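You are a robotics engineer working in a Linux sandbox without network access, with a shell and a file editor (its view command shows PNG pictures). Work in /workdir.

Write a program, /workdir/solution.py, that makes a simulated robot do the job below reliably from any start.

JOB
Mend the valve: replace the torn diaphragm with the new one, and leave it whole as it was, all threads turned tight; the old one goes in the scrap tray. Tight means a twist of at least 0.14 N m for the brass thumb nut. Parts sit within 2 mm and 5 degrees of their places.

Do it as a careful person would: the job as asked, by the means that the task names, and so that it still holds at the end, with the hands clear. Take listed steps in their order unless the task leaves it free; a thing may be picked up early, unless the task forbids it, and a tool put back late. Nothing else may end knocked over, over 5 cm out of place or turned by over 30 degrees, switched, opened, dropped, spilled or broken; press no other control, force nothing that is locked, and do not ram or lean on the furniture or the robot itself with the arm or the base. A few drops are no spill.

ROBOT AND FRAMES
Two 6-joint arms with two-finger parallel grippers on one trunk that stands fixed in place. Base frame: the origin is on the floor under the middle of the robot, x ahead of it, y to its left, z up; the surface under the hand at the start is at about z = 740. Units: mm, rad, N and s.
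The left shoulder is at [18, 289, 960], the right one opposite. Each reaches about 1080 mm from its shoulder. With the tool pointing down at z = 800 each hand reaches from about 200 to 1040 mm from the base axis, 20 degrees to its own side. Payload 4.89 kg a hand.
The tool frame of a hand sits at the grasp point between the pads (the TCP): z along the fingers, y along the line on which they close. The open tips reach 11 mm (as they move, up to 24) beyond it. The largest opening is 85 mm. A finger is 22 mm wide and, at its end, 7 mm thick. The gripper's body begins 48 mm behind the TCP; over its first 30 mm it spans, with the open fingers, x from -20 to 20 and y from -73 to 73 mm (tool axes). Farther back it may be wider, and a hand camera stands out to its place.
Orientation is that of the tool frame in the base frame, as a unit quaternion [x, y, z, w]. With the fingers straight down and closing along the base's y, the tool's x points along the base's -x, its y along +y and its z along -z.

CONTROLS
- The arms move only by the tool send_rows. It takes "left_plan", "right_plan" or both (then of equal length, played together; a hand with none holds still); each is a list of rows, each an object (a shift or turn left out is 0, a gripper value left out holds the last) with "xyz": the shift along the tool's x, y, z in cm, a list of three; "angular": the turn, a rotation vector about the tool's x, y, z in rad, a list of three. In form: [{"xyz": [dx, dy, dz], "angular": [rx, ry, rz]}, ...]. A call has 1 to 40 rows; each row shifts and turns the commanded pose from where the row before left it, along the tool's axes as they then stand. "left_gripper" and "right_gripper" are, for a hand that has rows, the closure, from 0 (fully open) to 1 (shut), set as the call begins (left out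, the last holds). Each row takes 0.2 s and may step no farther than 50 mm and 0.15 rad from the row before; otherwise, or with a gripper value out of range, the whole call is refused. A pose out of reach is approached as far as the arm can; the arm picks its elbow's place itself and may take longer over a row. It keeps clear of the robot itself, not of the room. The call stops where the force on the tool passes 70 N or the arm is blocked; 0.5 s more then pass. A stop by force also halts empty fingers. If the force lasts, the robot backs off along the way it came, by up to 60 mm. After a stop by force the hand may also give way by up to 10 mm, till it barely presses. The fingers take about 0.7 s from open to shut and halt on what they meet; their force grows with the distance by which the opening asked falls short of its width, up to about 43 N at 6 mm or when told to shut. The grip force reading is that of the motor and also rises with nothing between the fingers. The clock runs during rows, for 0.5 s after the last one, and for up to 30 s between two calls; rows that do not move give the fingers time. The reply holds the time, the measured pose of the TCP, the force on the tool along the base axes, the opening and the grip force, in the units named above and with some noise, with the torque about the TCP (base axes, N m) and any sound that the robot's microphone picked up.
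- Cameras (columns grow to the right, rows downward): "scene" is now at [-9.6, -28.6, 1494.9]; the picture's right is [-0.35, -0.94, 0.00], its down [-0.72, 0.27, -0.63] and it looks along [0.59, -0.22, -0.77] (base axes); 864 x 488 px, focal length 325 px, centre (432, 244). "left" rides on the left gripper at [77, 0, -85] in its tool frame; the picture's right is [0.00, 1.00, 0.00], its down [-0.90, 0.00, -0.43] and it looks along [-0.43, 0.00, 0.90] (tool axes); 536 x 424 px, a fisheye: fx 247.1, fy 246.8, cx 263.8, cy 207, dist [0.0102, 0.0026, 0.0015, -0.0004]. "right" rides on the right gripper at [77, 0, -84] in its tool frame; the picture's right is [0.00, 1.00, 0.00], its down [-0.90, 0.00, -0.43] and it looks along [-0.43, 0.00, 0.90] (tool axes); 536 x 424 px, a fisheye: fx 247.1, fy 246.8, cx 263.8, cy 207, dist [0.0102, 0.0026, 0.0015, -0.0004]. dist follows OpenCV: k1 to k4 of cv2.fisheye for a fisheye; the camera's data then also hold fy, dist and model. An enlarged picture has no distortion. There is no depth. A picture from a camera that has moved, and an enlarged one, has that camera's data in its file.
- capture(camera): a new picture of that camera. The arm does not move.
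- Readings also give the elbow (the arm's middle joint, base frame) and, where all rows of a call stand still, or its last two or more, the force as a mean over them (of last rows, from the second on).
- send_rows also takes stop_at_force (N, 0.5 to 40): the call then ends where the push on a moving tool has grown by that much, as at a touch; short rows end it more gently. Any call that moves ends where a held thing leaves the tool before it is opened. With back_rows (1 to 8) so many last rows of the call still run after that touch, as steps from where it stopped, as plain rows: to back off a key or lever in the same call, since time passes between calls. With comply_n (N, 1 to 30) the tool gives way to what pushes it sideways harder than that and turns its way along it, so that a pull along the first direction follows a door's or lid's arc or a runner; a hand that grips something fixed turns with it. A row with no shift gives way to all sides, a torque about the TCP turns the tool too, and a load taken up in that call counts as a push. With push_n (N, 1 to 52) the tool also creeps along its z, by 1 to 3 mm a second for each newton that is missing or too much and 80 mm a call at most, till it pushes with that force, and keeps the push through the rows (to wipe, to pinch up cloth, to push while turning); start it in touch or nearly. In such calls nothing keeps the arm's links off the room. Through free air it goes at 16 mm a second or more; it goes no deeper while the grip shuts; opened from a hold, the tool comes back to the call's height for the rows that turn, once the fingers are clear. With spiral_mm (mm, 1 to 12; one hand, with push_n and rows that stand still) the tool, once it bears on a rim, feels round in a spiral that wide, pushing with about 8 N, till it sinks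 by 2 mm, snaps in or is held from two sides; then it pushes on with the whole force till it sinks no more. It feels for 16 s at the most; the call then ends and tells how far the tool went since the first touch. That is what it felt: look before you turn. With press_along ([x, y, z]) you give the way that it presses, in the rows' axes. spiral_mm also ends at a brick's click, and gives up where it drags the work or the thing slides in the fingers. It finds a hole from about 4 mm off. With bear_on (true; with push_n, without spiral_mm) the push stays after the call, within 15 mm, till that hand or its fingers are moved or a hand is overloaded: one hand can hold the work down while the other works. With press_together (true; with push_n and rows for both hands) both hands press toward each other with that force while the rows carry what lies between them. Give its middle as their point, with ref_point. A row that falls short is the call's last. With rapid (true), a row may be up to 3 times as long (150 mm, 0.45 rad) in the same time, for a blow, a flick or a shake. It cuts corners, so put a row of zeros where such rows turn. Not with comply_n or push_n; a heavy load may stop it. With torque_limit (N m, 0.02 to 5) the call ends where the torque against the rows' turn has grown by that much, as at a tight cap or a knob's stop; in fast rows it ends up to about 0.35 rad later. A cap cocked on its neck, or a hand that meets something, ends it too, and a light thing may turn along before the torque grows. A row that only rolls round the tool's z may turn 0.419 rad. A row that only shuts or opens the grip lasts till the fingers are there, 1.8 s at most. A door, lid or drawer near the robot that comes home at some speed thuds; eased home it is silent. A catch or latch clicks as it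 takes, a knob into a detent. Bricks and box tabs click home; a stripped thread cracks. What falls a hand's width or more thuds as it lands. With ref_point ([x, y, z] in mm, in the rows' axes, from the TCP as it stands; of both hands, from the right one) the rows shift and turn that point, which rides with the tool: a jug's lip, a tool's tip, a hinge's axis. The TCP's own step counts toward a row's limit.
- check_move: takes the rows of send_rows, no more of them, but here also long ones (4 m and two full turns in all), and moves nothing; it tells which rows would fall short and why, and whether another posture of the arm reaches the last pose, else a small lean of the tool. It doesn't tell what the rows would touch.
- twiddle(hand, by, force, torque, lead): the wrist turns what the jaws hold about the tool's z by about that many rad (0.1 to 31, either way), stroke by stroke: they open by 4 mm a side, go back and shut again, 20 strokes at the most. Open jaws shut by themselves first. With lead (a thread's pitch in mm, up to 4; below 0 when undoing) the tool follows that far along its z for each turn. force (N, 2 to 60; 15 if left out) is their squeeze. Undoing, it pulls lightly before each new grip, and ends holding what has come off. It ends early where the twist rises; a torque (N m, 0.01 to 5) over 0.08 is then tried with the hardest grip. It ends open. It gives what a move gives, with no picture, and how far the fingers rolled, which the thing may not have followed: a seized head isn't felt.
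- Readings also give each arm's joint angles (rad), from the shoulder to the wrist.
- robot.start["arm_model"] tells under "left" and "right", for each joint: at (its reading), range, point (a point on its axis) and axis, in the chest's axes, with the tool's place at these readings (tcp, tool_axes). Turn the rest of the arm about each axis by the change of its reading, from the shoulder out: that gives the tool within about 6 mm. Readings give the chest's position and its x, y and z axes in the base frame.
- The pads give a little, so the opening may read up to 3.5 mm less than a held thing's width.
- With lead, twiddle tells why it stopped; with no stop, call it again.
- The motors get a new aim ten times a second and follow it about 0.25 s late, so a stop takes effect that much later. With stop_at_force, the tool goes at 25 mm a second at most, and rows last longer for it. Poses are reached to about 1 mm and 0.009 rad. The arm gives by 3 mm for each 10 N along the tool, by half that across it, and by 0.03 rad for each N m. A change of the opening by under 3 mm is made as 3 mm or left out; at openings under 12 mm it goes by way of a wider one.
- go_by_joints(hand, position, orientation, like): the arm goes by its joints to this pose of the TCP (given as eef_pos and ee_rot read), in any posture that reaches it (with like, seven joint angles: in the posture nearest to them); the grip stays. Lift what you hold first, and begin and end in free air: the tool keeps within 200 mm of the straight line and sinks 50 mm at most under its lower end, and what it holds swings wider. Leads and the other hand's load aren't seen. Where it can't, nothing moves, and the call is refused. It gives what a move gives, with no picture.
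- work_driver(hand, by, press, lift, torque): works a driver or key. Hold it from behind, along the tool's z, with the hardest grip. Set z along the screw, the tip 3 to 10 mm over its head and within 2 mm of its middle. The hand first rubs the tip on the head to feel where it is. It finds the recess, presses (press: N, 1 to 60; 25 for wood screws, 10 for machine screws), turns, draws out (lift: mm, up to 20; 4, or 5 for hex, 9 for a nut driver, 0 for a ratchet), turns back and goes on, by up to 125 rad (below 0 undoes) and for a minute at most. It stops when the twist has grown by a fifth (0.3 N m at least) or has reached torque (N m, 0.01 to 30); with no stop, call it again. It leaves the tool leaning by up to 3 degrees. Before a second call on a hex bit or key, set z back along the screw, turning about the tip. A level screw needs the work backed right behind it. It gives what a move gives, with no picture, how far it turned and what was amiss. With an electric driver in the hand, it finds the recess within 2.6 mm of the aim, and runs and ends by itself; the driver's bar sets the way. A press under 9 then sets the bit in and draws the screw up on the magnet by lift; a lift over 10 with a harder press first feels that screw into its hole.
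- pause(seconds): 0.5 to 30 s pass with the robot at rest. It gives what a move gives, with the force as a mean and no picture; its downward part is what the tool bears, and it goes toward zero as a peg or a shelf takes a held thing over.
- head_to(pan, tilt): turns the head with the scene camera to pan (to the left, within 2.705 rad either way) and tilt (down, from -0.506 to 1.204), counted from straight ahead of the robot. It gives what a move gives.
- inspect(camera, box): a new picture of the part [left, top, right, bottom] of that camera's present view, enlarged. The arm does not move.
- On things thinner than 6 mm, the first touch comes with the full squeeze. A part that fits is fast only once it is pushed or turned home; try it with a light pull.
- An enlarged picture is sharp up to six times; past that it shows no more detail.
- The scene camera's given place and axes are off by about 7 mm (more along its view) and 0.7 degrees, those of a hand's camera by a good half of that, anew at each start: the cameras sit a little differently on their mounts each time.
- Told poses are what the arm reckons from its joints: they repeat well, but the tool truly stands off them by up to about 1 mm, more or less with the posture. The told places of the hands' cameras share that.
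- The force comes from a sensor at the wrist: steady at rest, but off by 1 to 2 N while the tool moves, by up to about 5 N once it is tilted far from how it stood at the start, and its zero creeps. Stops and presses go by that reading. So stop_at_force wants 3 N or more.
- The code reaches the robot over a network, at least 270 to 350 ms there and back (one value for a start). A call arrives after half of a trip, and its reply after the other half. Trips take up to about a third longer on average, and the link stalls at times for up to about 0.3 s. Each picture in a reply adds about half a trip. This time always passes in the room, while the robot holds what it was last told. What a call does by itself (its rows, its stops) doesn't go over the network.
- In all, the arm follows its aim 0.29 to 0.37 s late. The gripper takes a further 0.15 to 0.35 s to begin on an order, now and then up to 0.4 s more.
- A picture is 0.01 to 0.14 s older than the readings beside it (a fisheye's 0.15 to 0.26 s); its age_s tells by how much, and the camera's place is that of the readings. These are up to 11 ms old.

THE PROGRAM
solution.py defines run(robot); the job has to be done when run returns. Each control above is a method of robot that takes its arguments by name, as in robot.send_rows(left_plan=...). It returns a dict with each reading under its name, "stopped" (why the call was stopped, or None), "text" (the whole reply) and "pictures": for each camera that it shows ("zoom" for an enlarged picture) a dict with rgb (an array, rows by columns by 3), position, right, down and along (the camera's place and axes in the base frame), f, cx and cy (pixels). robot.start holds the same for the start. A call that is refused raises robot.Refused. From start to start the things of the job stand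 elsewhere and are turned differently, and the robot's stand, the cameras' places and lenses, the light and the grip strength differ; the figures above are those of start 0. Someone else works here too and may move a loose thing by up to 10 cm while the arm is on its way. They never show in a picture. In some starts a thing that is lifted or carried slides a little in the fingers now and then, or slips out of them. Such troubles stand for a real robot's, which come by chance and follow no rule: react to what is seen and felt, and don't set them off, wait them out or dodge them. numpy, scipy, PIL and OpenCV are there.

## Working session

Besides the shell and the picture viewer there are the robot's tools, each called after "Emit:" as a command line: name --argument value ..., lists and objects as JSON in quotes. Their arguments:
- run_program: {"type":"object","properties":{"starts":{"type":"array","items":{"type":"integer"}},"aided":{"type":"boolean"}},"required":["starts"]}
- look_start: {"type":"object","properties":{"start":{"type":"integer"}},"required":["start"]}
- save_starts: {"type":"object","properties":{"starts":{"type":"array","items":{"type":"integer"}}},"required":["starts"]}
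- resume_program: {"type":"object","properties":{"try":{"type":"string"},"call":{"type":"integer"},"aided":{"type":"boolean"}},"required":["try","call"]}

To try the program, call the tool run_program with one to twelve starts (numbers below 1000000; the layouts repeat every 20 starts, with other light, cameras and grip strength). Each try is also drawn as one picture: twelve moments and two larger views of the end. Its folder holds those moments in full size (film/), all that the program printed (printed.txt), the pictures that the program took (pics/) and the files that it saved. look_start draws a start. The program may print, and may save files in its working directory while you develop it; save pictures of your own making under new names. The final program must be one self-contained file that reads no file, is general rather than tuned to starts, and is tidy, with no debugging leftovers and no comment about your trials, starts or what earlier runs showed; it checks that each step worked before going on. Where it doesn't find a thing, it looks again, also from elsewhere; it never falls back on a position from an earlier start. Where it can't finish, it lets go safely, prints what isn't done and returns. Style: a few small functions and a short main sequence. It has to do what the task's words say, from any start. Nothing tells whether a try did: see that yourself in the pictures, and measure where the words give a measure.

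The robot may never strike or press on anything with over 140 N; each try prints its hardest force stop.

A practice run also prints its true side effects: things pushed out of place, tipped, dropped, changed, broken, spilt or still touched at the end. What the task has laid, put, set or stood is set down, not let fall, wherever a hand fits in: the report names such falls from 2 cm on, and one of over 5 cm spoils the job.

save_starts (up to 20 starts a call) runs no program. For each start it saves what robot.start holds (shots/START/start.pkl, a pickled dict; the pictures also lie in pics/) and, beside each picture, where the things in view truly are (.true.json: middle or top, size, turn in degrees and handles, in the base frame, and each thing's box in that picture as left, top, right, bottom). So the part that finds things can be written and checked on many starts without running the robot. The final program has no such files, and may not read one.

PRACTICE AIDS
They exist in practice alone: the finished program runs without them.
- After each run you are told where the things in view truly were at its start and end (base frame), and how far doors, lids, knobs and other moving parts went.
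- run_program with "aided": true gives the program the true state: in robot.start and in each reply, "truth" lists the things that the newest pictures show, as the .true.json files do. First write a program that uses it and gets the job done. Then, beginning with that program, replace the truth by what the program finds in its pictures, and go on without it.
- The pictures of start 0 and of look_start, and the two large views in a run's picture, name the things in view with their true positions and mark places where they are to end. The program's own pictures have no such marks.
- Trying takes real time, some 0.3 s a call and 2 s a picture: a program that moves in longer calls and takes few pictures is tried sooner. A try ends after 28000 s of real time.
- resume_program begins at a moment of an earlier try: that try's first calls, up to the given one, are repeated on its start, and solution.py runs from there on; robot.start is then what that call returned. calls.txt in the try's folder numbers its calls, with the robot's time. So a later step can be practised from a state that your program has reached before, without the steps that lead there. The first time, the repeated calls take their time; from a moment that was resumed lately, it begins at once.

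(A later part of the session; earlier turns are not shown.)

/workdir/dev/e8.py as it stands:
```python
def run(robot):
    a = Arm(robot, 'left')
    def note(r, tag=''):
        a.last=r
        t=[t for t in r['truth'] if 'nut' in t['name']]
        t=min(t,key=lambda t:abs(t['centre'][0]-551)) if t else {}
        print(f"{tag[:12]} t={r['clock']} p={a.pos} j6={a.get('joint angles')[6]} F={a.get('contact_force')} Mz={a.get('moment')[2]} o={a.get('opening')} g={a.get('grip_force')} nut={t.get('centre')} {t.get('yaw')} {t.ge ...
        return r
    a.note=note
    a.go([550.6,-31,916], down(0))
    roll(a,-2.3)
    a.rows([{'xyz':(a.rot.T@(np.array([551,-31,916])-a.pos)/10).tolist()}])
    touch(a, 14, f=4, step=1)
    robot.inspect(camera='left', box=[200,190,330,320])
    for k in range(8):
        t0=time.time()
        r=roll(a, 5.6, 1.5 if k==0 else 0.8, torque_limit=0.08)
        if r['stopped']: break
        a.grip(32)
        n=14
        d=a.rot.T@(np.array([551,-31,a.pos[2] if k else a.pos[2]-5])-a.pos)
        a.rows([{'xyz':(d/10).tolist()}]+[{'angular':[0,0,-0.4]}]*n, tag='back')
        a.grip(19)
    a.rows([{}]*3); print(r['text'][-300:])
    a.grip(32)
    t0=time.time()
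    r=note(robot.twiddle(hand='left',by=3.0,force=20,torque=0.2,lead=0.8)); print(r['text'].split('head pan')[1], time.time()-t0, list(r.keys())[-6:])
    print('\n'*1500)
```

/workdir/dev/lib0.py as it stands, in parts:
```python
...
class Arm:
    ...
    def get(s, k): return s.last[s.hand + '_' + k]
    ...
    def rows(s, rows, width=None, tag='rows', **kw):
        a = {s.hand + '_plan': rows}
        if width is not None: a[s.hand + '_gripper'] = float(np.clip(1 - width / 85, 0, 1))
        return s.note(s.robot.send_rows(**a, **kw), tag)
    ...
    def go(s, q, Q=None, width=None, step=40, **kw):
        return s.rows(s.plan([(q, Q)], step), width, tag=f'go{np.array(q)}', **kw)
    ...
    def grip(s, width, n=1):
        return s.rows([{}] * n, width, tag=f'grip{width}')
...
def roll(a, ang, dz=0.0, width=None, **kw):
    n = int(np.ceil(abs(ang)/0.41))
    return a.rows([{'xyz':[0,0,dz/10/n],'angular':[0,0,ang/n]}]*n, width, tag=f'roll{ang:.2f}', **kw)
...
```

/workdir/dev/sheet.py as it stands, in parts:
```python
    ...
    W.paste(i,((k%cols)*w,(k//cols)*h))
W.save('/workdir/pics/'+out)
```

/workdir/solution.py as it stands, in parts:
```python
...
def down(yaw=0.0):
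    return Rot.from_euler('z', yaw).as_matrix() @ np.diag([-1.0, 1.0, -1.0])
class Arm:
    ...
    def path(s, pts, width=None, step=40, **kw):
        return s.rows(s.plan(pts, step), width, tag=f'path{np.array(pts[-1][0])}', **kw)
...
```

Emit:
resume_program --try "runs/004_start0" --call 52 --aided true

```text
start 0: the program ran to its end; ended at 197 s after 29 calls; force stops 0; side effects: none; picture: runs/012_start0/film.png
truly, at the start (base frame, mm): new diaphragm middle [648.0, 33.0, 747.0], turned 39.0 degrees; guide plate middle [570.0, -50.0, 816.0], turned -90.0 degrees; air cylinder middle [570.0, -56.0, 837.0], turned -90.0 degrees; valve cover middle [570.0, -50.0, 862.0], turned -90.0 degrees; brass thumb nut middle [551.0, -31.0, 879.0], turned -90.0 degrees; brass thumb nut middle [589.0, -69.0, 879.0], turned -90.0 degrees; scrap top [620.0, -350.0, 744.0], turned -90.0 degrees; scrap tray middle [620.0, -350.0, 757.0], turned -90.0 degrees; leaflet middle [826.0, -26.0, 873.0], turned -98.0 degrees
truly, at the end (base frame, mm): new diaphragm middle [648.0, 33.0, 747.0], turned 39.0 degrees; guide plate middle [570.0, -50.0, 816.0], turned -90.0 degrees; air cylinder middle [570.0, -56.0, 837.0], turned -90.0 degrees; valve cover middle [570.0, -50.0, 862.0], turned -90.0 degrees; brass thumb nut middle [551.0, -31.0, 880.0], turned -99.0 degrees; brass thumb nut middle [589.0, -69.0, 879.0], turned -90.0 degrees; scrap top [620.0, -350.0, 744.0], turned -90.0 degrees; leaflet middle [826.0, -26.0, 873.0], turned -98.0 degrees; scrap tray middle [620.0, -350.0, 757.0], turned -90.0 degrees
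] j6=1.429 F=[-0.2, -0.2, 0.2] Mz=-0.02 o=20.4 g=41.9 nut=[551.0, -31.0, 881.0] 73.0 0 stopped in row 6 (left hand): the torque grew by the amount asked; the commanded pose is n 
rows t=186.0 p=[551.  -30.9 896.3] j6=1.429 F=[-0.3, 0.2, -0.2] Mz=0.02 o=20.4 g=41.8 nut=[551.0, -31.0, 881.0] 73.0 0  
 joints allow a turn about the tool's z of: [4.363, -1.571]
chest position: [0.0, -0.1, 960.1]
chest axes: [[1.0, 0.0, 0.0], [0.0, 1.0, 0.0], [0.0, 0.0, 1.0]]
head pan, tilt: [-0.358, 0.885]
stopped in row 6 (left hand): the torque grew by the amount asked; the commanded pose is now the measured one
grip32 t=187.5 p=[551.  -30.9 896.3] j6=1.429 F=[0.0, -0.3, -0.4] Mz=0.01 o=32.1 g=0.0 nut=[551.0, -31.0, 881.0] 73.0 0  
 t=197.1 p=[550.5 -31.4 896.2] j6=-1.571 F=[-0.6, 0.3, -0.6] Mz=0.01 o=31.2 g=0.1 nut=[551.0, -31.0, 880.0] -99.0 0  
, tilt: [-0.358, 0.885]
fingers rolled: 3.002
strokes: 2 43.13339829444885 ['chest axes', 'head pan, tilt', 'fingers rolled', 'strokes', 'truth', 'pictures']
```

```bash
cd /workdir; R=$(ls -d runs/* | tail -1); grep . $R/printed.txt | cut -c1-230
```

```text
go[550.6 -31 t=113.8 p=[550.8 -31.4 917. ] j6=0.536 F=[-0.2, 0.1, -0.4] Mz=0.0 o=20.4 g=24.7 nut=[551.0, -31.0, 894.0] 158.0 0  
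roll-2.30 t=116.0 p=[551.  -30.9 916.2] j6=2.831 F=[-0.1, 0.0, -0.5] Mz=0.02 o=20.4 g=25.2 nut=[551.0, -30.0, 894.0] -71.0 1  
rows t=117.1 p=[551.  -30.9 916.1] j6=2.838 F=[-0.3, -0.4, -0.8] Mz=0.0 o=20.4 g=24.5 nut=[551.0, -30.0, 893.0] -71.0 1  
touch t=120.1 p=[551.  -31.5 907.5] j6=2.84 F=[0.0, -0.4, 0.7] Mz=0.02 o=20.4 g=24.4 nut=[551.0, -31.0, 884.0] -71.0 0 stopped in row 11 (left hand): the force on the tool changed by as much as was asked; the  
roll5.60 t=125.9 p=[551.1 -31.5 906.9] j6=-2.763 F=[0.3, -0.1, 1.3] Mz=0.03 o=20.4 g=24.8 nut=[551.0, -31.0, 884.0] -31.0 0  
grip32 t=127.6 p=[551.1 -31.4 905.8] j6=-2.763 F=[0.0, 0.0, -0.1] Mz=0.01 o=31.5 g=0.1 nut=[551.0, -31.0, 884.0] -32.0 0  
back t=131.6 p=[550.9 -30.5 901.1] j6=2.838 F=[-0.3, 0.2, -0.7] Mz=0.0 o=31.5 g=0.2 nut=[551.0, -31.0, 884.0] -32.0 0  
grip19 t=133.3 p=[550.6 -31.1 901.2] j6=2.836 F=[-0.3, 0.3, -0.2] Mz=0.0 o=20.4 g=42.8 nut=[551.0, -31.0, 884.0] -27.0 0  
roll5.60 t=137.9 p=[550.4 -31.  900.5] j6=-2.768 F=[-0.6, -3.1, 2.1] Mz=0.03 o=20.4 g=43.2 nut=[551.0, -31.0, 883.0] 13.0 0  
grip32 t=139.9 p=[550.3 -31.1 900.5] j6=-2.773 F=[-0.2, -0.3, -0.4] Mz=0.0 o=32.1 g=0.1 nut=[551.0, -31.0, 883.0] 12.0 0  
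back t=143.8 p=[551.6 -30.6 899.7] j6=2.833 F=[0.0, 0.1, -0.5] Mz=0.01 o=32.1 g=0.1 nut=[551.0, -31.0, 883.0] 12.0 0  
grip19 t=145.6 p=[551.1 -31.1 899.7] j6=2.829 F=[-1.1, -2.8, -0.2] Mz=-0.01 o=20.4 g=42.5 nut=[551.0, -31.0, 883.0] 17.0 0  
roll5.60 t=151.4 p=[550.7 -31.2 899.1] j6=-2.763 F=[-0.9, -3.9, 2.2] Mz=0.02 o=20.4 g=42.3 nut=[551.0, -31.0, 882.0] 58.0 0  
grip32 t=153.4 p=[550.7 -31.2 899.1] j6=-2.766 F=[-0.1, -0.2, -0.3] Mz=0.0 o=32.1 g=0.2 nut=[551.0, -31.0, 882.0] 57.0 0  
back t=157.3 p=[551.7 -30.1 898.3] j6=2.834 F=[0.0, 0.0, 0.0] Mz=0.01 o=32.1 g=0.0 nut=[551.0, -31.0, 882.0] 57.0 0  
grip19 t=159.1 p=[551.2 -31.5 898.5] j6=2.831 F=[-1.0, -2.9, -0.3] Mz=0.0 o=20.4 g=43.2 nut=[551.0, -31.0, 882.0] 63.0 0  
roll5.60 t=163.6 p=[551.3 -31.3 897.9] j6=-2.766 F=[-1.4, -3.1, 2.0] Mz=0.02 o=20.4 g=42.8 nut=[551.0, -31.0, 881.0] 102.0 0  
grip32 t=165.1 p=[551.6 -30.6 897. ] j6=-2.77 F=[-0.3, 0.1, -0.2] Mz=0.01 o=32.1 g=0.2 nut=[551.0, -31.0, 881.0] 102.0 0  
back t=169.0 p=[551.8 -30.9 897.1] j6=2.834 F=[-0.4, -0.3, -0.2] Mz=0.01 o=32.1 g=0.1 nut=[551.0, -31.0, 881.0] 102.0 0  
grip19 t=170.7 p=[551.2 -31.1 897.1] j6=2.831 F=[-1.0, -3.1, -0.4] Mz=0.01 o=20.4 g=19.6 nut=[551.0, -31.0, 881.0] 107.0 0  
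roll5.60 t=174.8 p=[551.1 -31.3 896.3] j6=-2.766 F=[-0.6, -3.0, 1.9] Mz=0.02 o=20.4 g=42.7 nut=[551.0, -31.0, 881.0] 147.0 0  
grip32 t=176.7 p=[551.1 -31.3 896.3] j6=-2.768 F=[-0.2, 0.1, -0.2] Mz=0.01 o=32.1 g=0.0 nut=[551.0, -31.0, 881.0] 147.0 0  
back t=180.7 p=[551.5 -30.5 895.9] j6=2.836 F=[0.1, 0.2, -0.1] Mz=0.01 o=32.1 g=0.1 nut=[551.0, -31.0, 881.0] 147.0 0  
grip19 t=182.2 p=[550.7 -31.  896.3] j6=2.831 F=[-1.3, -2.4, 1.8] Mz=-0.02 o=20.7 g=21.1 nut=[551.0, -31.0, 881.0] 148.0 0  
roll5.60 t=184.5 p=[551.  -30.9 896.3] j6=1.429 F=[-0.2, -0.2, 0.2] Mz=-0.02 o=20.4 g=41.9 nut=[551.0, -31.0, 881.0] 73.0 0 stopped in row 6 (left hand): the torque grew by the amount asked; the commanded pose is n 
rows t=186.0 p=[551.  -30.9 896.3] j6=1.429 F=[-0.3, 0.2, -0.2] Mz=0.02 o=20.4 g=41.8 nut=[551.0, -31.0, 881.0] 73.0 0  
 joints allow a turn about the tool's z of: [4.363, -1.571]
chest position: [0.0, -0.1, 960.1]
chest axes: [[1.0, 0.0, 0.0], [0.0, 1.0, 0.0], [0.0, 0.0, 1.0]]
head pan, tilt: [-0.358, 0.885]
stopped in row 6 (left hand): the torque grew by the amount asked; the commanded pose is now the measured one
grip32 t=187.5 p=[551.  -30.9 896.3] j6=1.429 F=[0.0, -0.3, -0.4] Mz=0.01 o=32.1 g=0.0 nut=[551.0, -31.0, 881.0] 73.0 0  
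 t=197.1 p=[550.5 -31.4 896.2] j6=-1.571 F=[-0.6, 0.3, -0.6] Mz=0.01 o=31.2 g=0.1 nut=[551.0, -31.0, 880.0] -99.0 0  
, tilt: [-0.358, 0.885]
fingers rolled: 3.002
strokes: 2 43.13339829444885 ['chest axes', 'head pan, tilt', 'fingers rolled', 'strokes', 'truth', 'pictures']
```

```bash
cd /workdir; tail -2 runs/012_start0/calls.txt; python3 - <<'EOF'
s=open('dev/e8.py').read()
i=s.index("    a.go([550.6")
s=s[:i]+'''    roll(a,-4.3)
    a.go([551,-31,897])
    a.grip(19)
    for k in range(3):
        r=roll(a,5.4,0.7,torque_limit=0.15)
        r2=a.rows([{}]*3)
        a.grip(32)
        if r['stopped']: break
        roll(a,-5.4); a.grip(19)
    j=a.get('joint angles')[6]
    roll(a,j-2.8); a.go([551,-31,897]); a.grip(10)
    for k in range(4):
        a.rows([{'angular':[0,0,-0.015]}]*2+[{}]*2, tag='undo')
    for k in range(14):
        a.rows([{'angular':[0,0,0.015]}]*2+[{}]*2, tag='do')
    a.grip(32)
    for tq in (0.2,0.5,1.0):
        r=note(robot.twiddle(hand='left',by=1.5,force=20,torque=tq,lead=0.8)); print(r['text'].split('head pan')[1])
    print('\\n'*1500)
'''
open('dev/e9.py','w').write(s)
EOF
cat dev/lib0.py dev/e9.py > solution.py; python3 -m py_compile solution.py
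```

```text
80 187.5 s send_rows
81 197.1 s twiddle
```

Emit:
resume_program --try "runs/012_start0" --call 81 --aided true

```text
start 0: the program ran to its end; ended at 293 s after 36 calls; force stops 0; side effects: none; picture: runs/013_start0/film.png
truly, at the start (base frame, mm): new diaphragm middle [648.0, 33.0, 747.0], turned 39.0 degrees; guide plate middle [570.0, -50.0, 816.0], turned -90.0 degrees; air cylinder middle [570.0, -56.0, 837.0], turned -90.0 degrees; valve cover middle [570.0, -50.0, 862.0], turned -90.0 degrees; brass thumb nut middle [551.0, -31.0, 879.0], turned -90.0 degrees; brass thumb nut middle [589.0, -69.0, 879.0], turned -90.0 degrees; scrap top [620.0, -350.0, 744.0], turned -90.0 degrees; scrap tray middle [620.0, -350.0, 757.0], turned -90.0 degrees; leaflet middle [826.0, -26.0, 873.0], turned -98.0 degrees
truly, at the end (base frame, mm): new diaphragm middle [648.0, 33.0, 747.0], turned 39.0 degrees; guide plate middle [570.0, -50.0, 816.0], turned -90.0 degrees; air cylinder middle [570.0, -56.0, 837.0], turned -90.0 degrees; valve cover middle [570.0, -50.0, 862.0], turned -90.0 degrees; brass thumb nut middle [551.0, -31.0, 879.0], turned -128.0 degrees; brass thumb nut middle [589.0, -69.0, 879.0], turned -90.0 degrees; scrap top [620.0, -350.0, 744.0], turned -90.0 degrees; leaflet middle [826.0, -26.0, 873.0], turned -98.0 degrees; scrap tray middle [620.0, -350.0, 757.0], turned -90.0 degrees
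.0 0  
do t=255.9 p=[550.9 -31.1 896.7] j6=2.508 F=[-0.2, 0.0, -0.5] Mz=0.08 o=20.4 g=38.8 nut=[551.0, -31.0, 879.0] -90.0 0  
grip32 t=257.4 p=[550.9 -31.2 896.7] j6=2.508 F=[-0.4, -0.1, -0.7] Mz=0.01 o=32.1 g=0.1 nut=[551.0, -31.0, 879.0] -90.0 0  
 t=270.0 p=[551.  -31.1 896.8] j6=2.339 F=[0.1, -0.3, -0.7] Mz=0.03 o=31.2 g=0.0 nut=[551.0, -31.0, 879.0] -100.0 0 the twist at the wrist rose to the torque asked for 
, tilt: [-0.358, 0.885]
fingers rolled: 0.017
strokes: 2
stopped: the twist at the wrist rose to the torque asked for
 t=285.0 p=[551.1 -31.  896.8] j6=1.799 F=[-0.8, 0.1, -0.5] Mz=0.0 o=30.3 g=0.0 nut=[551.0, -31.0, 879.0] -127.0 0 the twist at the wrist rose to the torque asked for 
, tilt: [-0.358, 0.885]
fingers rolled: 0.908
strokes: 2
stopped: the twist at the wrist rose to the torque asked for
 t=292.8 p=[551.4 -31.5 896.6] j6=0.307 F=[-0.4, 0.0, -0.6] Mz=0.01 o=31.2 g=0.0 nut=[551.0, -31.0, 879.0] -128.0 0  
, tilt: [-0.358, 0.885]
fingers rolled: 1.501
strokes: 2
```

```bash
cd /workdir; R=$(ls -d runs/* | tail -1); grep . $R/printed.txt | sed 's/p=\[[^]]*\]//' | cut -c1-200
```

```text
roll-4.30 t=200.2  j6=2.73 F=[-0.3, 0.3, -0.7] Mz=0.0 o=31.2 g=0.0 nut=[551.0, -31.0, 880.0] -99.0 0  
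go[551 -31 8 t=201.3  j6=2.726 F=[-0.2, 0.1, -0.6] Mz=0.01 o=31.2 g=0.0 nut=[551.0, -31.0, 880.0] -99.0 0  
grip19 t=203.0  j6=2.726 F=[-3.3, 1.5, -0.3] Mz=0.01 o=21.9 g=16.3 nut=[551.0, -31.0, 880.0] -99.0 0  
roll5.40 t=207.1  j6=-2.677 F=[-0.3, -2.9, -0.8] Mz=0.02 o=21.9 g=16.6 nut=[551.0, -31.0, 879.0] -48.0 0  
rows t=208.6  j6=-2.677 F=[-0.4, -2.7, -0.6] Mz=0.02 o=21.9 g=16.4 nut=[551.0, -31.0, 879.0] -48.0 0  
grip32 t=210.1  j6=-2.672 F=[-0.1, -0.1, -0.6] Mz=0.01 o=32.1 g=0.0 nut=[551.0, -31.0, 879.0] -48.0 0  
roll-5.40 t=213.8  j6=2.73 F=[0.0, 0.6, -0.5] Mz=0.0 o=32.1 g=0.0 nut=[551.0, -31.0, 879.0] -48.0 0  
grip19 t=215.6  j6=2.726 F=[-0.1, 0.5, -0.5] Mz=0.0 o=21.6 g=16.6 nut=[551.0, -31.0, 879.0] -47.0 0  
roll5.40 t=217.2  j6=1.717 F=[0.1, -0.3, -0.5] Mz=-0.12 o=20.4 g=19.1 nut=[551.0, -31.0, 879.0] -91.0 0 stopped in row 5 (left hand): the torque grew by the amount asked; the commanded pose is n 
rows t=218.8  j6=1.723 F=[0.6, 0.1, -0.5] Mz=0.01 o=20.4 g=43.3 nut=[551.0, -31.0, 879.0] -90.0 0  
grip32 t=220.3  j6=1.723 F=[-0.1, 0.1, -0.6] Mz=0.01 o=32.1 g=0.0 nut=[551.0, -31.0, 879.0] -90.0 0  
roll-1.08 t=222.0  j6=2.803 F=[-0.3, 0.1, -0.4] Mz=0.01 o=32.1 g=0.2 nut=[551.0, -31.0, 879.0] -90.0 0  
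go[551 -31 8 t=223.1  j6=2.803 F=[-0.3, 0.1, -0.4] Mz=0.01 o=32.1 g=0.1 nut=[551.0, -31.0, 879.0] -90.0 0  
grip10 t=224.8  j6=2.801 F=[0.0, -0.5, -0.3] Mz=-0.03 o=21.6 g=42.6 nut=[551.0, -31.0, 879.0] -90.0 0  
undo t=226.6  j6=2.829 F=[0.3, 0.6, -0.4] Mz=-0.02 o=21.6 g=43.3 nut=[551.0, -31.0, 879.0] -89.0 0  
undo t=228.4  j6=2.861 F=[0.3, -0.4, -0.7] Mz=-0.12 o=21.6 g=42.2 nut=[551.0, -31.0, 879.0] -87.0 0  
undo t=230.1  j6=2.892 F=[0.3, 1.0, -0.3] Mz=-0.03 o=21.6 g=42.8 nut=[551.0, -31.0, 879.0] -85.0 0  
undo t=231.8  j6=2.916 F=[-0.7, -0.1, -0.4] Mz=-0.08 o=21.6 g=42.9 nut=[551.0, -31.0, 879.0] -84.0 0  
do t=233.5  j6=2.896 F=[0.0, 0.8, -0.3] Mz=0.08 o=21.6 g=42.6 nut=[551.0, -31.0, 879.0] -84.0 0  
do t=235.3  j6=2.864 F=[0.0, 0.3, -0.7] Mz=0.06 o=21.6 g=42.7 nut=[551.0, -31.0, 879.0] -84.0 0  
do t=237.0  j6=2.836 F=[-0.2, -0.4, -0.8] Mz=-0.02 o=21.6 g=42.9 nut=[551.0, -31.0, 879.0] -84.0 0  
do t=238.7  j6=2.806 F=[0.3, 0.6, -0.4] Mz=-0.01 o=21.6 g=42.4 nut=[551.0, -31.0, 879.0] -84.0 0  
do t=240.4  j6=2.775 F=[0.0, 0.5, -0.3] Mz=-0.01 o=21.3 g=41.8 nut=[551.0, -31.0, 879.0] -84.0 0  
do t=242.1  j6=2.745 F=[-0.3, -0.1, -0.3] Mz=-0.09 o=21.3 g=41.4 nut=[551.0, -31.0, 879.0] -84.0 0  
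do t=243.9  j6=2.71 F=[0.1, 0.3, -0.5] Mz=-0.09 o=20.7 g=39.8 nut=[551.0, -31.0, 879.0] -83.0 0  
do t=245.6  j6=2.684 F=[0.0, 0.4, -0.4] Mz=-0.09 o=20.7 g=39.3 nut=[551.0, -31.0, 879.0] -83.0 0  
do t=247.4  j6=2.658 F=[0.1, 0.6, -0.4] Mz=0.04 o=20.4 g=38.5 nut=[551.0, -31.0, 879.0] -83.0 0  
do t=249.1  j6=2.625 F=[-0.2, 0.4, -0.3] Mz=0.06 o=20.4 g=38.6 nut=[551.0, -31.0, 879.0] -84.0 0  
do t=250.8  j6=2.597 F=[-0.2, 0.1, -0.3] Mz=0.02 o=20.4 g=38.6 nut=[551.0, -31.0, 879.0] -85.0 0  
do t=252.5  j6=2.569 F=[0.8, 0.6, -0.6] Mz=0.13 o=20.1 g=38.2 nut=[551.0, -31.0, 879.0] -87.0 0  
do t=254.2  j6=2.538 F=[-0.9, 0.3, 0.2] Mz=0.03 o=20.1 g=38.8 nut=[551.0, -31.0, 879.0] -88.0 0  
do t=255.9  j6=2.508 F=[-0.2, 0.0, -0.5] Mz=0.08 o=20.4 g=38.8 nut=[551.0, -31.0, 879.0] -90.0 0  
grip32 t=257.4  j6=2.508 F=[-0.4, -0.1, -0.7] Mz=0.01 o=32.1 g=0.1 nut=[551.0, -31.0, 879.0] -90.0 0  
 t=270.0  j6=2.339 F=[0.1, -0.3, -0.7] Mz=0.03 o=31.2 g=0.0 nut=[551.0, -31.0, 879.0] -100.0 0 the twist at the wrist rose to the torque asked for 
, tilt: [-0.358, 0.885]
fingers rolled: 0.017
strokes: 2
stopped: the twist at the wrist rose to the torque asked for
 t=285.0  j6=1.799 F=[-0.8, 0.1, -0.5] Mz=0.0 o=30.3 g=0.0 nut=[551.0, -31.0, 879.0] -127.0 0 the twist at the wrist rose to the torque asked for 
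, tilt: [-0.358, 0.885]
fingers rolled: 0.908
strokes: 2
stopped: the twist at the wrist rose to the torque asked for
 t=292.8  j6=0.307 F=[-0.4, 0.0, -0.6] Mz=0.01 o=31.2 g=0.0 nut=[551.0, -31.0, 879.0] -128.0 0  
, tilt: [-0.358, 0.885]
fingers rolled: 1.501
strokes: 2
```

```bash
cd /workdir
mkdir -p src; cat > src/a_head.py <<'EOF'
"""Replace the diaphragm of the DV-12 dosing valve.

Lengths are in mm and poses are 4x4 matrices in the robot's base frame.
"""
from collections import namedtuple

import cv2
import numpy as np
from scipy.optimize import least_squares
from scipy.spatial.transform import Rotation


# ---------------------------------------------------------------- poses

def pose_at(place=(0, 0, 0), turn=(0, 0, 0)):
    """The pose with that origin, turned by that rotation vector."""
    pose = np.eye(4)
    pose[:3, :3] = Rotation.from_rotvec(turn).as_matrix()
    pose[:3, 3] = place
    return pose


def upright(place, yaw=0.0):
    return pose_at(place, (0, 0, yaw))


def shifted(pose, by):
    return pose_at(by) @ pose


def carried(pose, points):
    """Points of the pose's own frame, in the frame that the pose is given in."""
    return np.asarray(points, float) @ pose[:3, :3].T + pose[:3, 3]


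def local(pose, points):
    return (np.asarray(points, float) - pose[:3, 3]) @ pose[:3, :3]


def nudged(pose, step, axes=np.eye(3)):
    """The pose shifted by step[:3] and turned in place by step[3:], along the given axes."""
    out = pose_at(turn=axes @ step[3:]) @ pose
    out[:3, 3] = pose[:3, 3] + axes @ step[:3]
    return out


def yaw_of(pose):
    return np.arctan2(pose[1, 0] - pose[0, 1], pose[0, 0] + pose[1, 1])


def tilt_of(pose):
    return np.arccos(np.clip(pose[2, 2], -1, 1))


def wrapped(angle, period=2 * np.pi):
    return (angle + period / 2) % period - period / 2


def gap(a, b):
    """The level distance between two places."""
    return np.hypot(a[0] - b[0], a[1] - b[1])


def grid(half, step):
    ticks = np.arange(-round(half / step), round(half / step) + 1) * step
    return np.stack(np.meshgrid(ticks, ticks), -1).reshape(-1, 2)


EOF
cat > src/b_shapes.py <<'EOF'
# ---------------------------------------------------------------- shapes

# An upright prism with rounded corners. Its colour is a name, or HOLE for a cut-out.
Prism = namedtuple("Prism", "half_x half_y corner low high colour x y edged", defaults=(0, 0, True))
HOLE = "hole"


def disc(diameter, low, high, colour, x=0, y=0, edged=True):
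    return Prism(diameter / 2, diameter / 2, diameter / 2, low, high, colour, x, y, edged)


def prism_distance(prism, points, longer=0.0):
    dx = np.abs(points[..., 0] - prism.x) - prism.half_x + prism.corner
    dy = np.abs(points[..., 1] - prism.y) - prism.half_y + prism.corner
    side = np.hypot(np.maximum(dx, 0), np.maximum(dy, 0)) + np.minimum(np.maximum(dx, dy), 0)
    end = np.maximum(prism.low - points[..., 2], points[..., 2] - prism.high)
    return np.maximum(side - prism.corner, end - longer)


def outline(prism):
    """Points about evenly spread round a prism, and the outward normals there."""
    quarter = np.linspace(0, np.pi / 2, 12)
    corners = []
    for k, (sx, sy) in enumerate([(1, 1), (-1, 1), (-1, -1), (1, -1)]):
        arc = np.c_[np.cos(quarter + k * np.pi / 2), np.sin(quarter + k * np.pi / 2)]
        corners.append(prism.corner * arc + [sx * (prism.half_x - prism.corner), sy * (prism.half_y - prism.corner)])
    ring = np.vstack(corners + [corners[0][:1]]) + [prism.x, prism.y]
    run = np.r_[0, np.cumsum(np.linalg.norm(np.diff(ring, axis=0), axis=1))]
    ticks = np.linspace(0, run[-1], int(np.clip(run[-1] / 1.5, 24, 120)), endpoint=False)
    points = np.c_[np.interp(ticks, run, ring[:, 0]), np.interp(ticks, run, ring[:, 1])]
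    along = np.roll(points, -1, 0) - np.roll(points, 1, 0)
    along /= np.linalg.norm(along, axis=1, keepdims=True)
    return points, np.c_[along[:, 1], -along[:, 0]]


def at_height(points, z):
    return np.c_[points, np.broadcast_to(z, len(points))]


class Shape:
    """A rigid thing made of prisms, with its edges and points of its coloured skin."""

    def __init__(self, *prisms):
        self.prisms = prisms
        self.solids = [p for p in prisms if p.colour != HOLE]
        self.holes = [p for p in prisms if p.colour == HOLE]
        self.rings = [(p, *outline(p)) for p in prisms]
        self.hull = np.vstack([at_height(ring, z) for p, ring, _ in self.rings for z in (p.low, p.high)])
        skin, normals, colours = [], [], []
        for p, ring, normal in self.rings:
            if p.colour == HOLE:
                continue
            faces = [(at_height(ring[::3], p.low + share * (p.high - p.low)), at_height(normal[::3], 0))
                     for share in (0.3, 0.7)]
            for z, up in ((p.low, -1), (p.high, 1)):
                for share in (0.3, 0.6, 0.85):
                    points = at_height((ring[::3] - [p.x, p.y]) * share + [p.x, p.y], z)
                    faces.append((points, np.tile([0, 0, up], (len(points), 1))))
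            for points, outward in faces:
                bare = (self.distance(points + 0.5 * outward) > 0) & (self.distance(points - 0.5 * outward) < 0)
                skin.append(points[bare])
                normals.append(outward[bare])
                colours += [p.colour] * bare.sum()
        self.skin, self.normals, self.colours = np.vstack(skin), np.vstack(normals), np.array(colours)

    def distance(self, points):
        far = np.min([prism_distance(p, points) for p in self.solids], axis=0)
        for hole in self.holes:
            far = np.maximum(far, -prism_distance(hole, points, longer=0.5))
        return far

    def edges(self, eye):
        """Points on the rims and on the side contours as seen from eye, with their directions."""
        points, ways = [], []
        for p, ring, normal in self.rings:
            if not p.edged:
                continue
            for z in (p.low, p.high):
                points.append(at_height(ring, z))
                ways.append(np.c_[-normal[:, 1], normal[:, 0], np.zeros(len(ring))])
            facing = np.einsum("ij,ij->i", eye[:2] - ring, normal) > 0
            for k in np.flatnonzero(facing != np.roll(facing, 1)) if p.colour != HOLE else []:
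                heights = np.arange(p.low + 1, p.high - 0.5, 1.5)
                points.append(at_height(np.tile(ring[k], (len(heights), 1)), heights))
                ways.append(np.tile([0.0, 0.0, 1.0], (len(heights), 1)))
        return np.vstack(points), np.vstack(ways)


def raised(prisms, z, x=0, y=0):
    return [p._replace(low=p.low + z, high=p.high + z, x=p.x + x, y=p.y + y) for p in prisms]


def in_sight(eye, points, bodies):
    """Which points no body (shape, pose) hides from the eye."""
    way = eye - points
    way /= np.linalg.norm(way, axis=1, keepdims=True)
    steps = np.r_[0.6, 1.2, 2:12:1.5, 12:60:3, 60:170:6]
    trail = points[:, None] + steps[:, None] * way[:, None]
    free = np.ones(len(points), bool)
    for shape, pose in bodies:
        free[free] = shape.distance(local(pose, trail[free])).min(axis=1, initial=1.0) > -0.15
    return free


EOF
cat > src/d_vision.py <<'EOF'
# ---------------------------------------------------------------- pictures

class View:
    """A picture with its camera's geometry; mount corrects the told pose of the camera."""

    def __init__(self, picture, mount=np.eye(4), hand=()):
        self.picture, self.hand = picture, list(hand)
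        self.told = np.eye(4)
        self.told[:3] = np.c_[picture["right"], picture["down"], picture["along"], picture["position"]]
        self.pose = self.told @ mount
        self.image = cv2.GaussianBlur(picture["rgb"].astype(np.float32), (0, 0), 0.8)
        self.size = np.array(self.image.shape[1::-1])

    def project(self, points, camera=None):
        pic = self.picture
        seen = local(self.pose if camera is None else camera, points)
        if "dist" in pic:
            aside = np.hypot(seen[..., 0], seen[..., 1]) + 1e-9
            angle = np.arctan2(aside, seen[..., 2])
            scale = angle * np.polyval([*pic["dist"][::-1], 1], angle ** 2) / aside
        else:
            scale = 1 / np.maximum(seen[..., 2], 1e-3)
        return seen[..., :2] * scale[..., None] * [pic["f"], pic.get("fy", pic["f"])] + [pic["cx"], pic["cy"]]

    def shows(self, pixels, margin=2):
        return np.all((pixels > margin) & (pixels < self.size - 1 - margin), axis=-1)

    def density(self, place):
        """Pixels to the mm at that place."""
        return self.picture["f"] / np.linalg.norm(place - self.pose[:3, 3])


def sample(image, pixels):
    flat = pixels.reshape(-1, 2).astype(np.float32)
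    padded = np.resize(flat, (-(-len(flat) // 1024), 1024, 2))
    values = cv2.remap(image, padded, None, cv2.INTER_LINEAR, borderMode=cv2.BORDER_REPLICATE)
    return values.reshape(-1, *image.shape[2:])[:len(flat)].reshape(*pixels.shape[:-1], *image.shape[2:])


def seen_edges(view, shape, pose, others=()):
    """The shape's edge points that the view shows, their pixels and the normals there."""
    eye = view.pose[:3, 3]
    points, ways = shape.edges(local(pose, eye))
    places = carried(pose, points)
    pixels = view.project(places)
    along = view.project(carried(pose, points + 0.1 * ways)) - pixels
    along /= np.linalg.norm(along, axis=1, keepdims=True) + 1e-9
    keep = view.shows(pixels, 4)
    keep[keep] = in_sight(eye, places[keep], [(shape, pose), *view.hand, *others])
    return points[keep], pixels[keep], np.c_[along[keep, 1], -along[keep, 0]]


def find_edges(view, pixels, normals, reach):
    """For each pixel the offset along its normal of the best edge within reach, and its strength."""
    ticks = np.arange(-np.ceil(reach) - 2, np.ceil(reach) + 3)
    along = normals[:, ::-1] * [1, -1]
    line = pixels[:, None] + ticks[:, None] * normals[:, None]
    profile = np.mean([sample(view.image, line + k * along[:, None]) for k in (-3, -1.5, 0, 1.5, 3)], axis=0)
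    slope = np.linalg.norm(np.diff(np.sqrt(profile + 20) * 20, axis=1), axis=2)
    middle = ticks[1:-2] + 0.5
    before, here, after = slope[:, :-2], slope[:, 1:-1], slope[:, 2:]
    worth = np.sqrt(here) * ((here >= before) & (here > after)) * np.exp(-(middle / reach) ** 2)
    best = (np.arange(len(pixels)), worth.argmax(axis=1))
    fine = 0.5 * (before - after)[best] / np.minimum((before - 2 * here + after)[best], -1e-6)
    return middle[best[1]] + np.clip(fine, -0.5, 0.5), here[best] * (worth[best] > 0)


def align(views, shape, pose, slack, reaches, axes=np.eye(3), mount_slack=(0,) * 6, others=()):
    """Fit a shape's edges to the pictures, searching ever nearer.

    slack tells how far the pose may be off along and about the axes (0: not at all), and
    mount_slack the same of the camera's mount. Returns the pose and the change of the mount.
    """
    spread = np.r_[slack, mount_slack].astype(float)
    free = spread > 0
    cameras = [view.pose for view in views]

    def unpack(values):
        step = np.zeros(12)
        step[free] = values * spread[free]
        return nudged(pose, step[:6], axes), pose_at(step[6:9], step[9:])

    def misfit(values):
        now, change = unpack(values)
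        rows = [0.3 * values]
        for view, camera, (points, normals, goal, weight) in zip(views, cameras, matches):
            pixels = view.project(carried(now, points), camera @ change)
            rows.append(weight * (np.einsum("ij,ij->i", pixels, normals) - goal))
        return np.concatenate(rows)

    values = np.zeros(free.sum())
    for reach in reaches:
        now, change = unpack(values)
        matches = []
        for view, camera in zip(views, cameras):
            view.pose = camera @ change
            points, pixels, normals = seen_edges(view, shape, now, others)
            if len(points) < 8:
                matches.append((points[:0], normals[:0], 0.0, 0.0))
                continue
            span = max(2.0, reach * view.density(now[:3, 3]))
            offset, strength = find_edges(view, pixels, normals, span)
            weight = np.clip(strength / 6 - 0.15, 0, 1) / (0.25 * span)
            matches.append((points, normals, np.einsum("ij,ij->i", pixels, normals) + offset, weight))
        values = least_squares(misfit, values, loss="cauchy", max_nfev=12).x
    now, change = unpack(values)
    for view, camera in zip(views, cameras):
        view.pose = camera @ change
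    return now, change


def edge_support(view, shape, pose, others=()):
    """The share of the shape's visible edges that the picture bears out."""
    _, pixels, normals = seen_edges(view, shape, pose, others)
    if len(pixels) < 20:
        return 0.0
    near = max(1.2, 0.4 * view.density(pose[:3, 3]))
    offset, strength = find_edges(view, pixels, normals, 1.5 * near)
    return np.mean((np.abs(offset) < near) * np.clip(strength / 2.5 - 0.6, 0, 1))


EOF
cat > dev/vt.py <<'EOF'
import sys, json, pickle, time
import numpy as np, cv2
from PIL import Image
np.set_printoptions(precision=2, suppress=True, linewidth=200)
import glob
def load_src(*names):
    g={}
    src=''.join(open(f).read() for f in sorted(glob.glob('/workdir/src/*.py')) if not names or f.split('/')[-1][0] in names)
    exec(compile(src,'src','exec'),g); return g
def load_pic(path):
    d=json.load(open(path.replace('.png','.json')))
    for k in ('position','right','down','along'): d[k]=np.array(d[k],float)
    d['rgb']=np.array(Image.open(path).convert('RGB')); return d
def overlay(G, view, shape, pose, scale=2, others=(), crop=True, img=None, col=(255,0,255)):
    im=cv2.resize(view.picture['rgb'],None,fx=scale,fy=scale,interpolation=cv2.INTER_CUBIC) if img is None else img
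    _,px,_=G['seen_edges'](view,shape,pose,others)
    for u,v in (px+0.5)*scale-0.5: cv2.circle(im,(int(u*8),int(v*8)),8,col,-1,cv2.LINE_AA,3)
    if crop and len(px):
        a=np.maximum((px.min(0)-12)*scale,0).astype(int); b=((px.max(0)+12)*scale).astype(int); im=im[a[1]:b[1],a[0]:b[0]]
    return im
def sheet(ims, cols, name='a.png', size=None):
    if size: ims=[cv2.resize(i,None,fx=size/max(i.shape[:2]),fy=size/max(i.shape[:2]),interpolation=cv2.INTER_AREA) for i in ims]
    w=max(i.shape[1] for i in ims); h=max(i.shape[0] for i in ims); rows=-(-len(ims)//cols)
    W=np.zeros((h*rows,w*cols,3),np.uint8)
    for k,i in enumerate(ims): W[(k//cols)*h:(k//cols)*h+i.shape[0],(k%cols)*w:(k%cols)*w+i.shape[1]]=i
    Image.fromarray(W).save('/workdir/pics/'+name)
EOF
cat > dev/t1.py <<'EOF'
from vt import *
G=load_src(); globals().update(G)
nut=[disc(22,7,15,'brass'),disc(5,0,15,HOLE)]
top=Shape(Prism(28,28,4,112,132,'dark'),Prism(28,28,4,82,112,'blue'),Prism(28,28,4,70,82,'white'),disc(12,132,132.5,'brass'),*raised(nut,132,-19,19),*raised(nut,132,19,-19))
ims=[]
for s in (0,4,29):
    d=pickle.load(open(f'/workdir/runs/011_start{s}/calib.pkl','rb'))
    V=d[0]['V']; pose=upright([V[0],V[1],740])
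    views=[View(x['zoom']) for x in d]
    t=time.time()
    p,m=align(views[:1],top,pose,(5,5,5,0,0,0.05),(6,4,3,2,1))
    print(s,'single',p[:3,3]-pose[:3,3],edge_support(views[0],top,p))
    for sel in (range(10),[0,2,5],[0,2,3,7],[0,1,2,3]):
        views=[View(d[i]['zoom']) for i in sel]
        p,m=align(views,top,pose,(5,5,5,0,0,0.05),(7,5,3,2,1,0.6,0.4),mount_slack=(4,4,4,.01,.01,.01))
        print('  ',list(sel),p[:3,3]-pose[:3,3],np.degrees(yaw_of(p)).round(2),m[:3,3],np.degrees(Rotation.from_matrix(m[:3,:3]).as_rotvec()),np.array([edge_support(v,top,p) for v in views]),round(time.time()-t,1))
        if len(sel)==10:
            ims+= [overlay(G,views[i],top,p) for i in (0,5)]
            np.save(f'/workdir/dev/mount{s}.npy',m)
            for v in views:
                q,_=align([v],top,p,(2,2,2,0,0,0.02),(1,0.6,0.4)); print('      ',q[:3,3]-p[:3,3],end='')
            print()
sheet(ims[:4],2,size=750)
EOF
cd dev; python3 t1.py
```

```text
0 single [ 1.68 -0.62 -0.06] 0.7132486
   [0, 1, 2, 3, 4, 5, 6, 7, 8, 9] [-0.49 -0.3   0.59] 0.2 [ 0.86 -3.51 -1.67] [-0.56 -0.18 -0.1 ] [0.84 0.86 0.76 0.71 0.76 0.69 0.72 0.73 0.74 0.81] 1.6
       [ 0.02 -0.    0.04]       [-0.04  0.03 -0.23]       [-0.01  0.01  0.19]       [ 0.05 -0.23  0.02]       [-0.05 -0.12  0.39]       [0.03 0.21 0.01]       [ 0.13 -0.05  0.38]       [ 0.19 -0.   -0.2 ]       [-0.05  0.07  0.06]       [-0.   -0.06 -0.1 ]
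   [0, 2, 5] [ -0.1   -0.05 141.24] 12.16 [ -16.08   59.35 -127.59] [ -0.41   5.15 -10.82] [0.84 0.72 0.84] 2.6
   [0, 2, 3, 7] [-0.41 -0.39  0.6 ] 0.68 [-0.27 -3.07 -1.52] [-0.43  0.15 -0.48] [0.83 0.73 0.83 0.74] 3.2
   [0, 1, 2, 3] [ -0.71  -0.3  -51.42] -24.91 [ 34.91 -18.23  48.85] [ -0.35 -11.1   22.54] [0.83 0.88 0.71 0.84] 3.8
4 single [ 0.92 -1.81 -4.09] 0.25907496
   [0, 1, 2, 3, 4, 5, 6, 7, 8, 9] [ -0.45   1.19 -10.2 ] -0.08 [1.23 1.41 8.77] [1.94 0.13 0.12] [0.15 0.28 0.18 0.24 0.33 0.29 0.44 0.11 0.25 0.41] 1.7
       [ 0.31 -0.2  -1.22]       [ 0.24 -0.06 -1.14]       [-0.13 -0.15  0.67]       [0.01 0.22 0.69]       [0.1  0.01 0.39]       [ 0.03 -0.17  0.04]       [ 0.46 -0.23 -1.96]       [-2.49  0.03  2.71]       [-0.2  -0.03  0.02]       [-0.43 -0.01  1.89]
   [0, 2, 5] [ 0.38  1.11 49.71] 23.99 [-38.77  31.88 -40.51] [  0.78  13.42 -20.65] [0.26 0.17 0.24] 2.8
   [0, 2, 3, 7] [-0.75  0.97 14.71] 3.19 [ -6.44   6.67 -15.36] [ 0.4   2.49 -2.38] [0.22 0.23 0.28 0.73] 3.5
   [0, 1, 2, 3] [-0.59  1.32 -0.44] -19.54 [24.89  6.75  0.14] [ 1.06 -7.67 18.16] [0.23 0.25 0.24 0.28] 4.2
29 single [ 1.52 -0.64 -1.52] 0.2835334
   [0, 1, 2, 3, 4, 5, 6, 7, 8, 9] [1.3  1.59 7.38] -0.01 [ 1.51  5.35 -8.27] [ 0.46 -0.75  0.36] [0.24 0.17 0.09 0.26 0.23 0.27 0.1  0.18 0.33 0.28] 1.6
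       [-0.07  0.32  0.56]       [-0.47 -0.26  1.12]       [ 0.56 -0.65  0.54]       [ 0.32 -0.22  0.54]       [-0.04 -0.22  0.67]       [0.07 0.03 0.34]       [ 0.41 -0.24  0.02]       [ 0.7  -0.76 -1.17]       [-0.26  0.06  0.91]       [-0.08  0.27  0.13]
   [0, 2, 5] [ 0.44 -0.11 12.76] -5.38 [  4.98   0.71 -11.77] [-1.36 -1.36  5.33] [0.28 0.3  0.27] 2.7
   [0, 2, 3, 7] [0.76 0.56 1.8 ] 2.08 [-7.17 -4.83 -6.63] [-1.86  1.92 -1.2 ] [0.22 0.25 0.3  0.29] 3.3
   [0, 1, 2, 3] [ 0.42 -0.11 37.79] -2.44 [  3.81  16.84 -35.18] [ 0.26 -1.07  2.46] [0.29 0.23 0.2  0.31] 3.9
```

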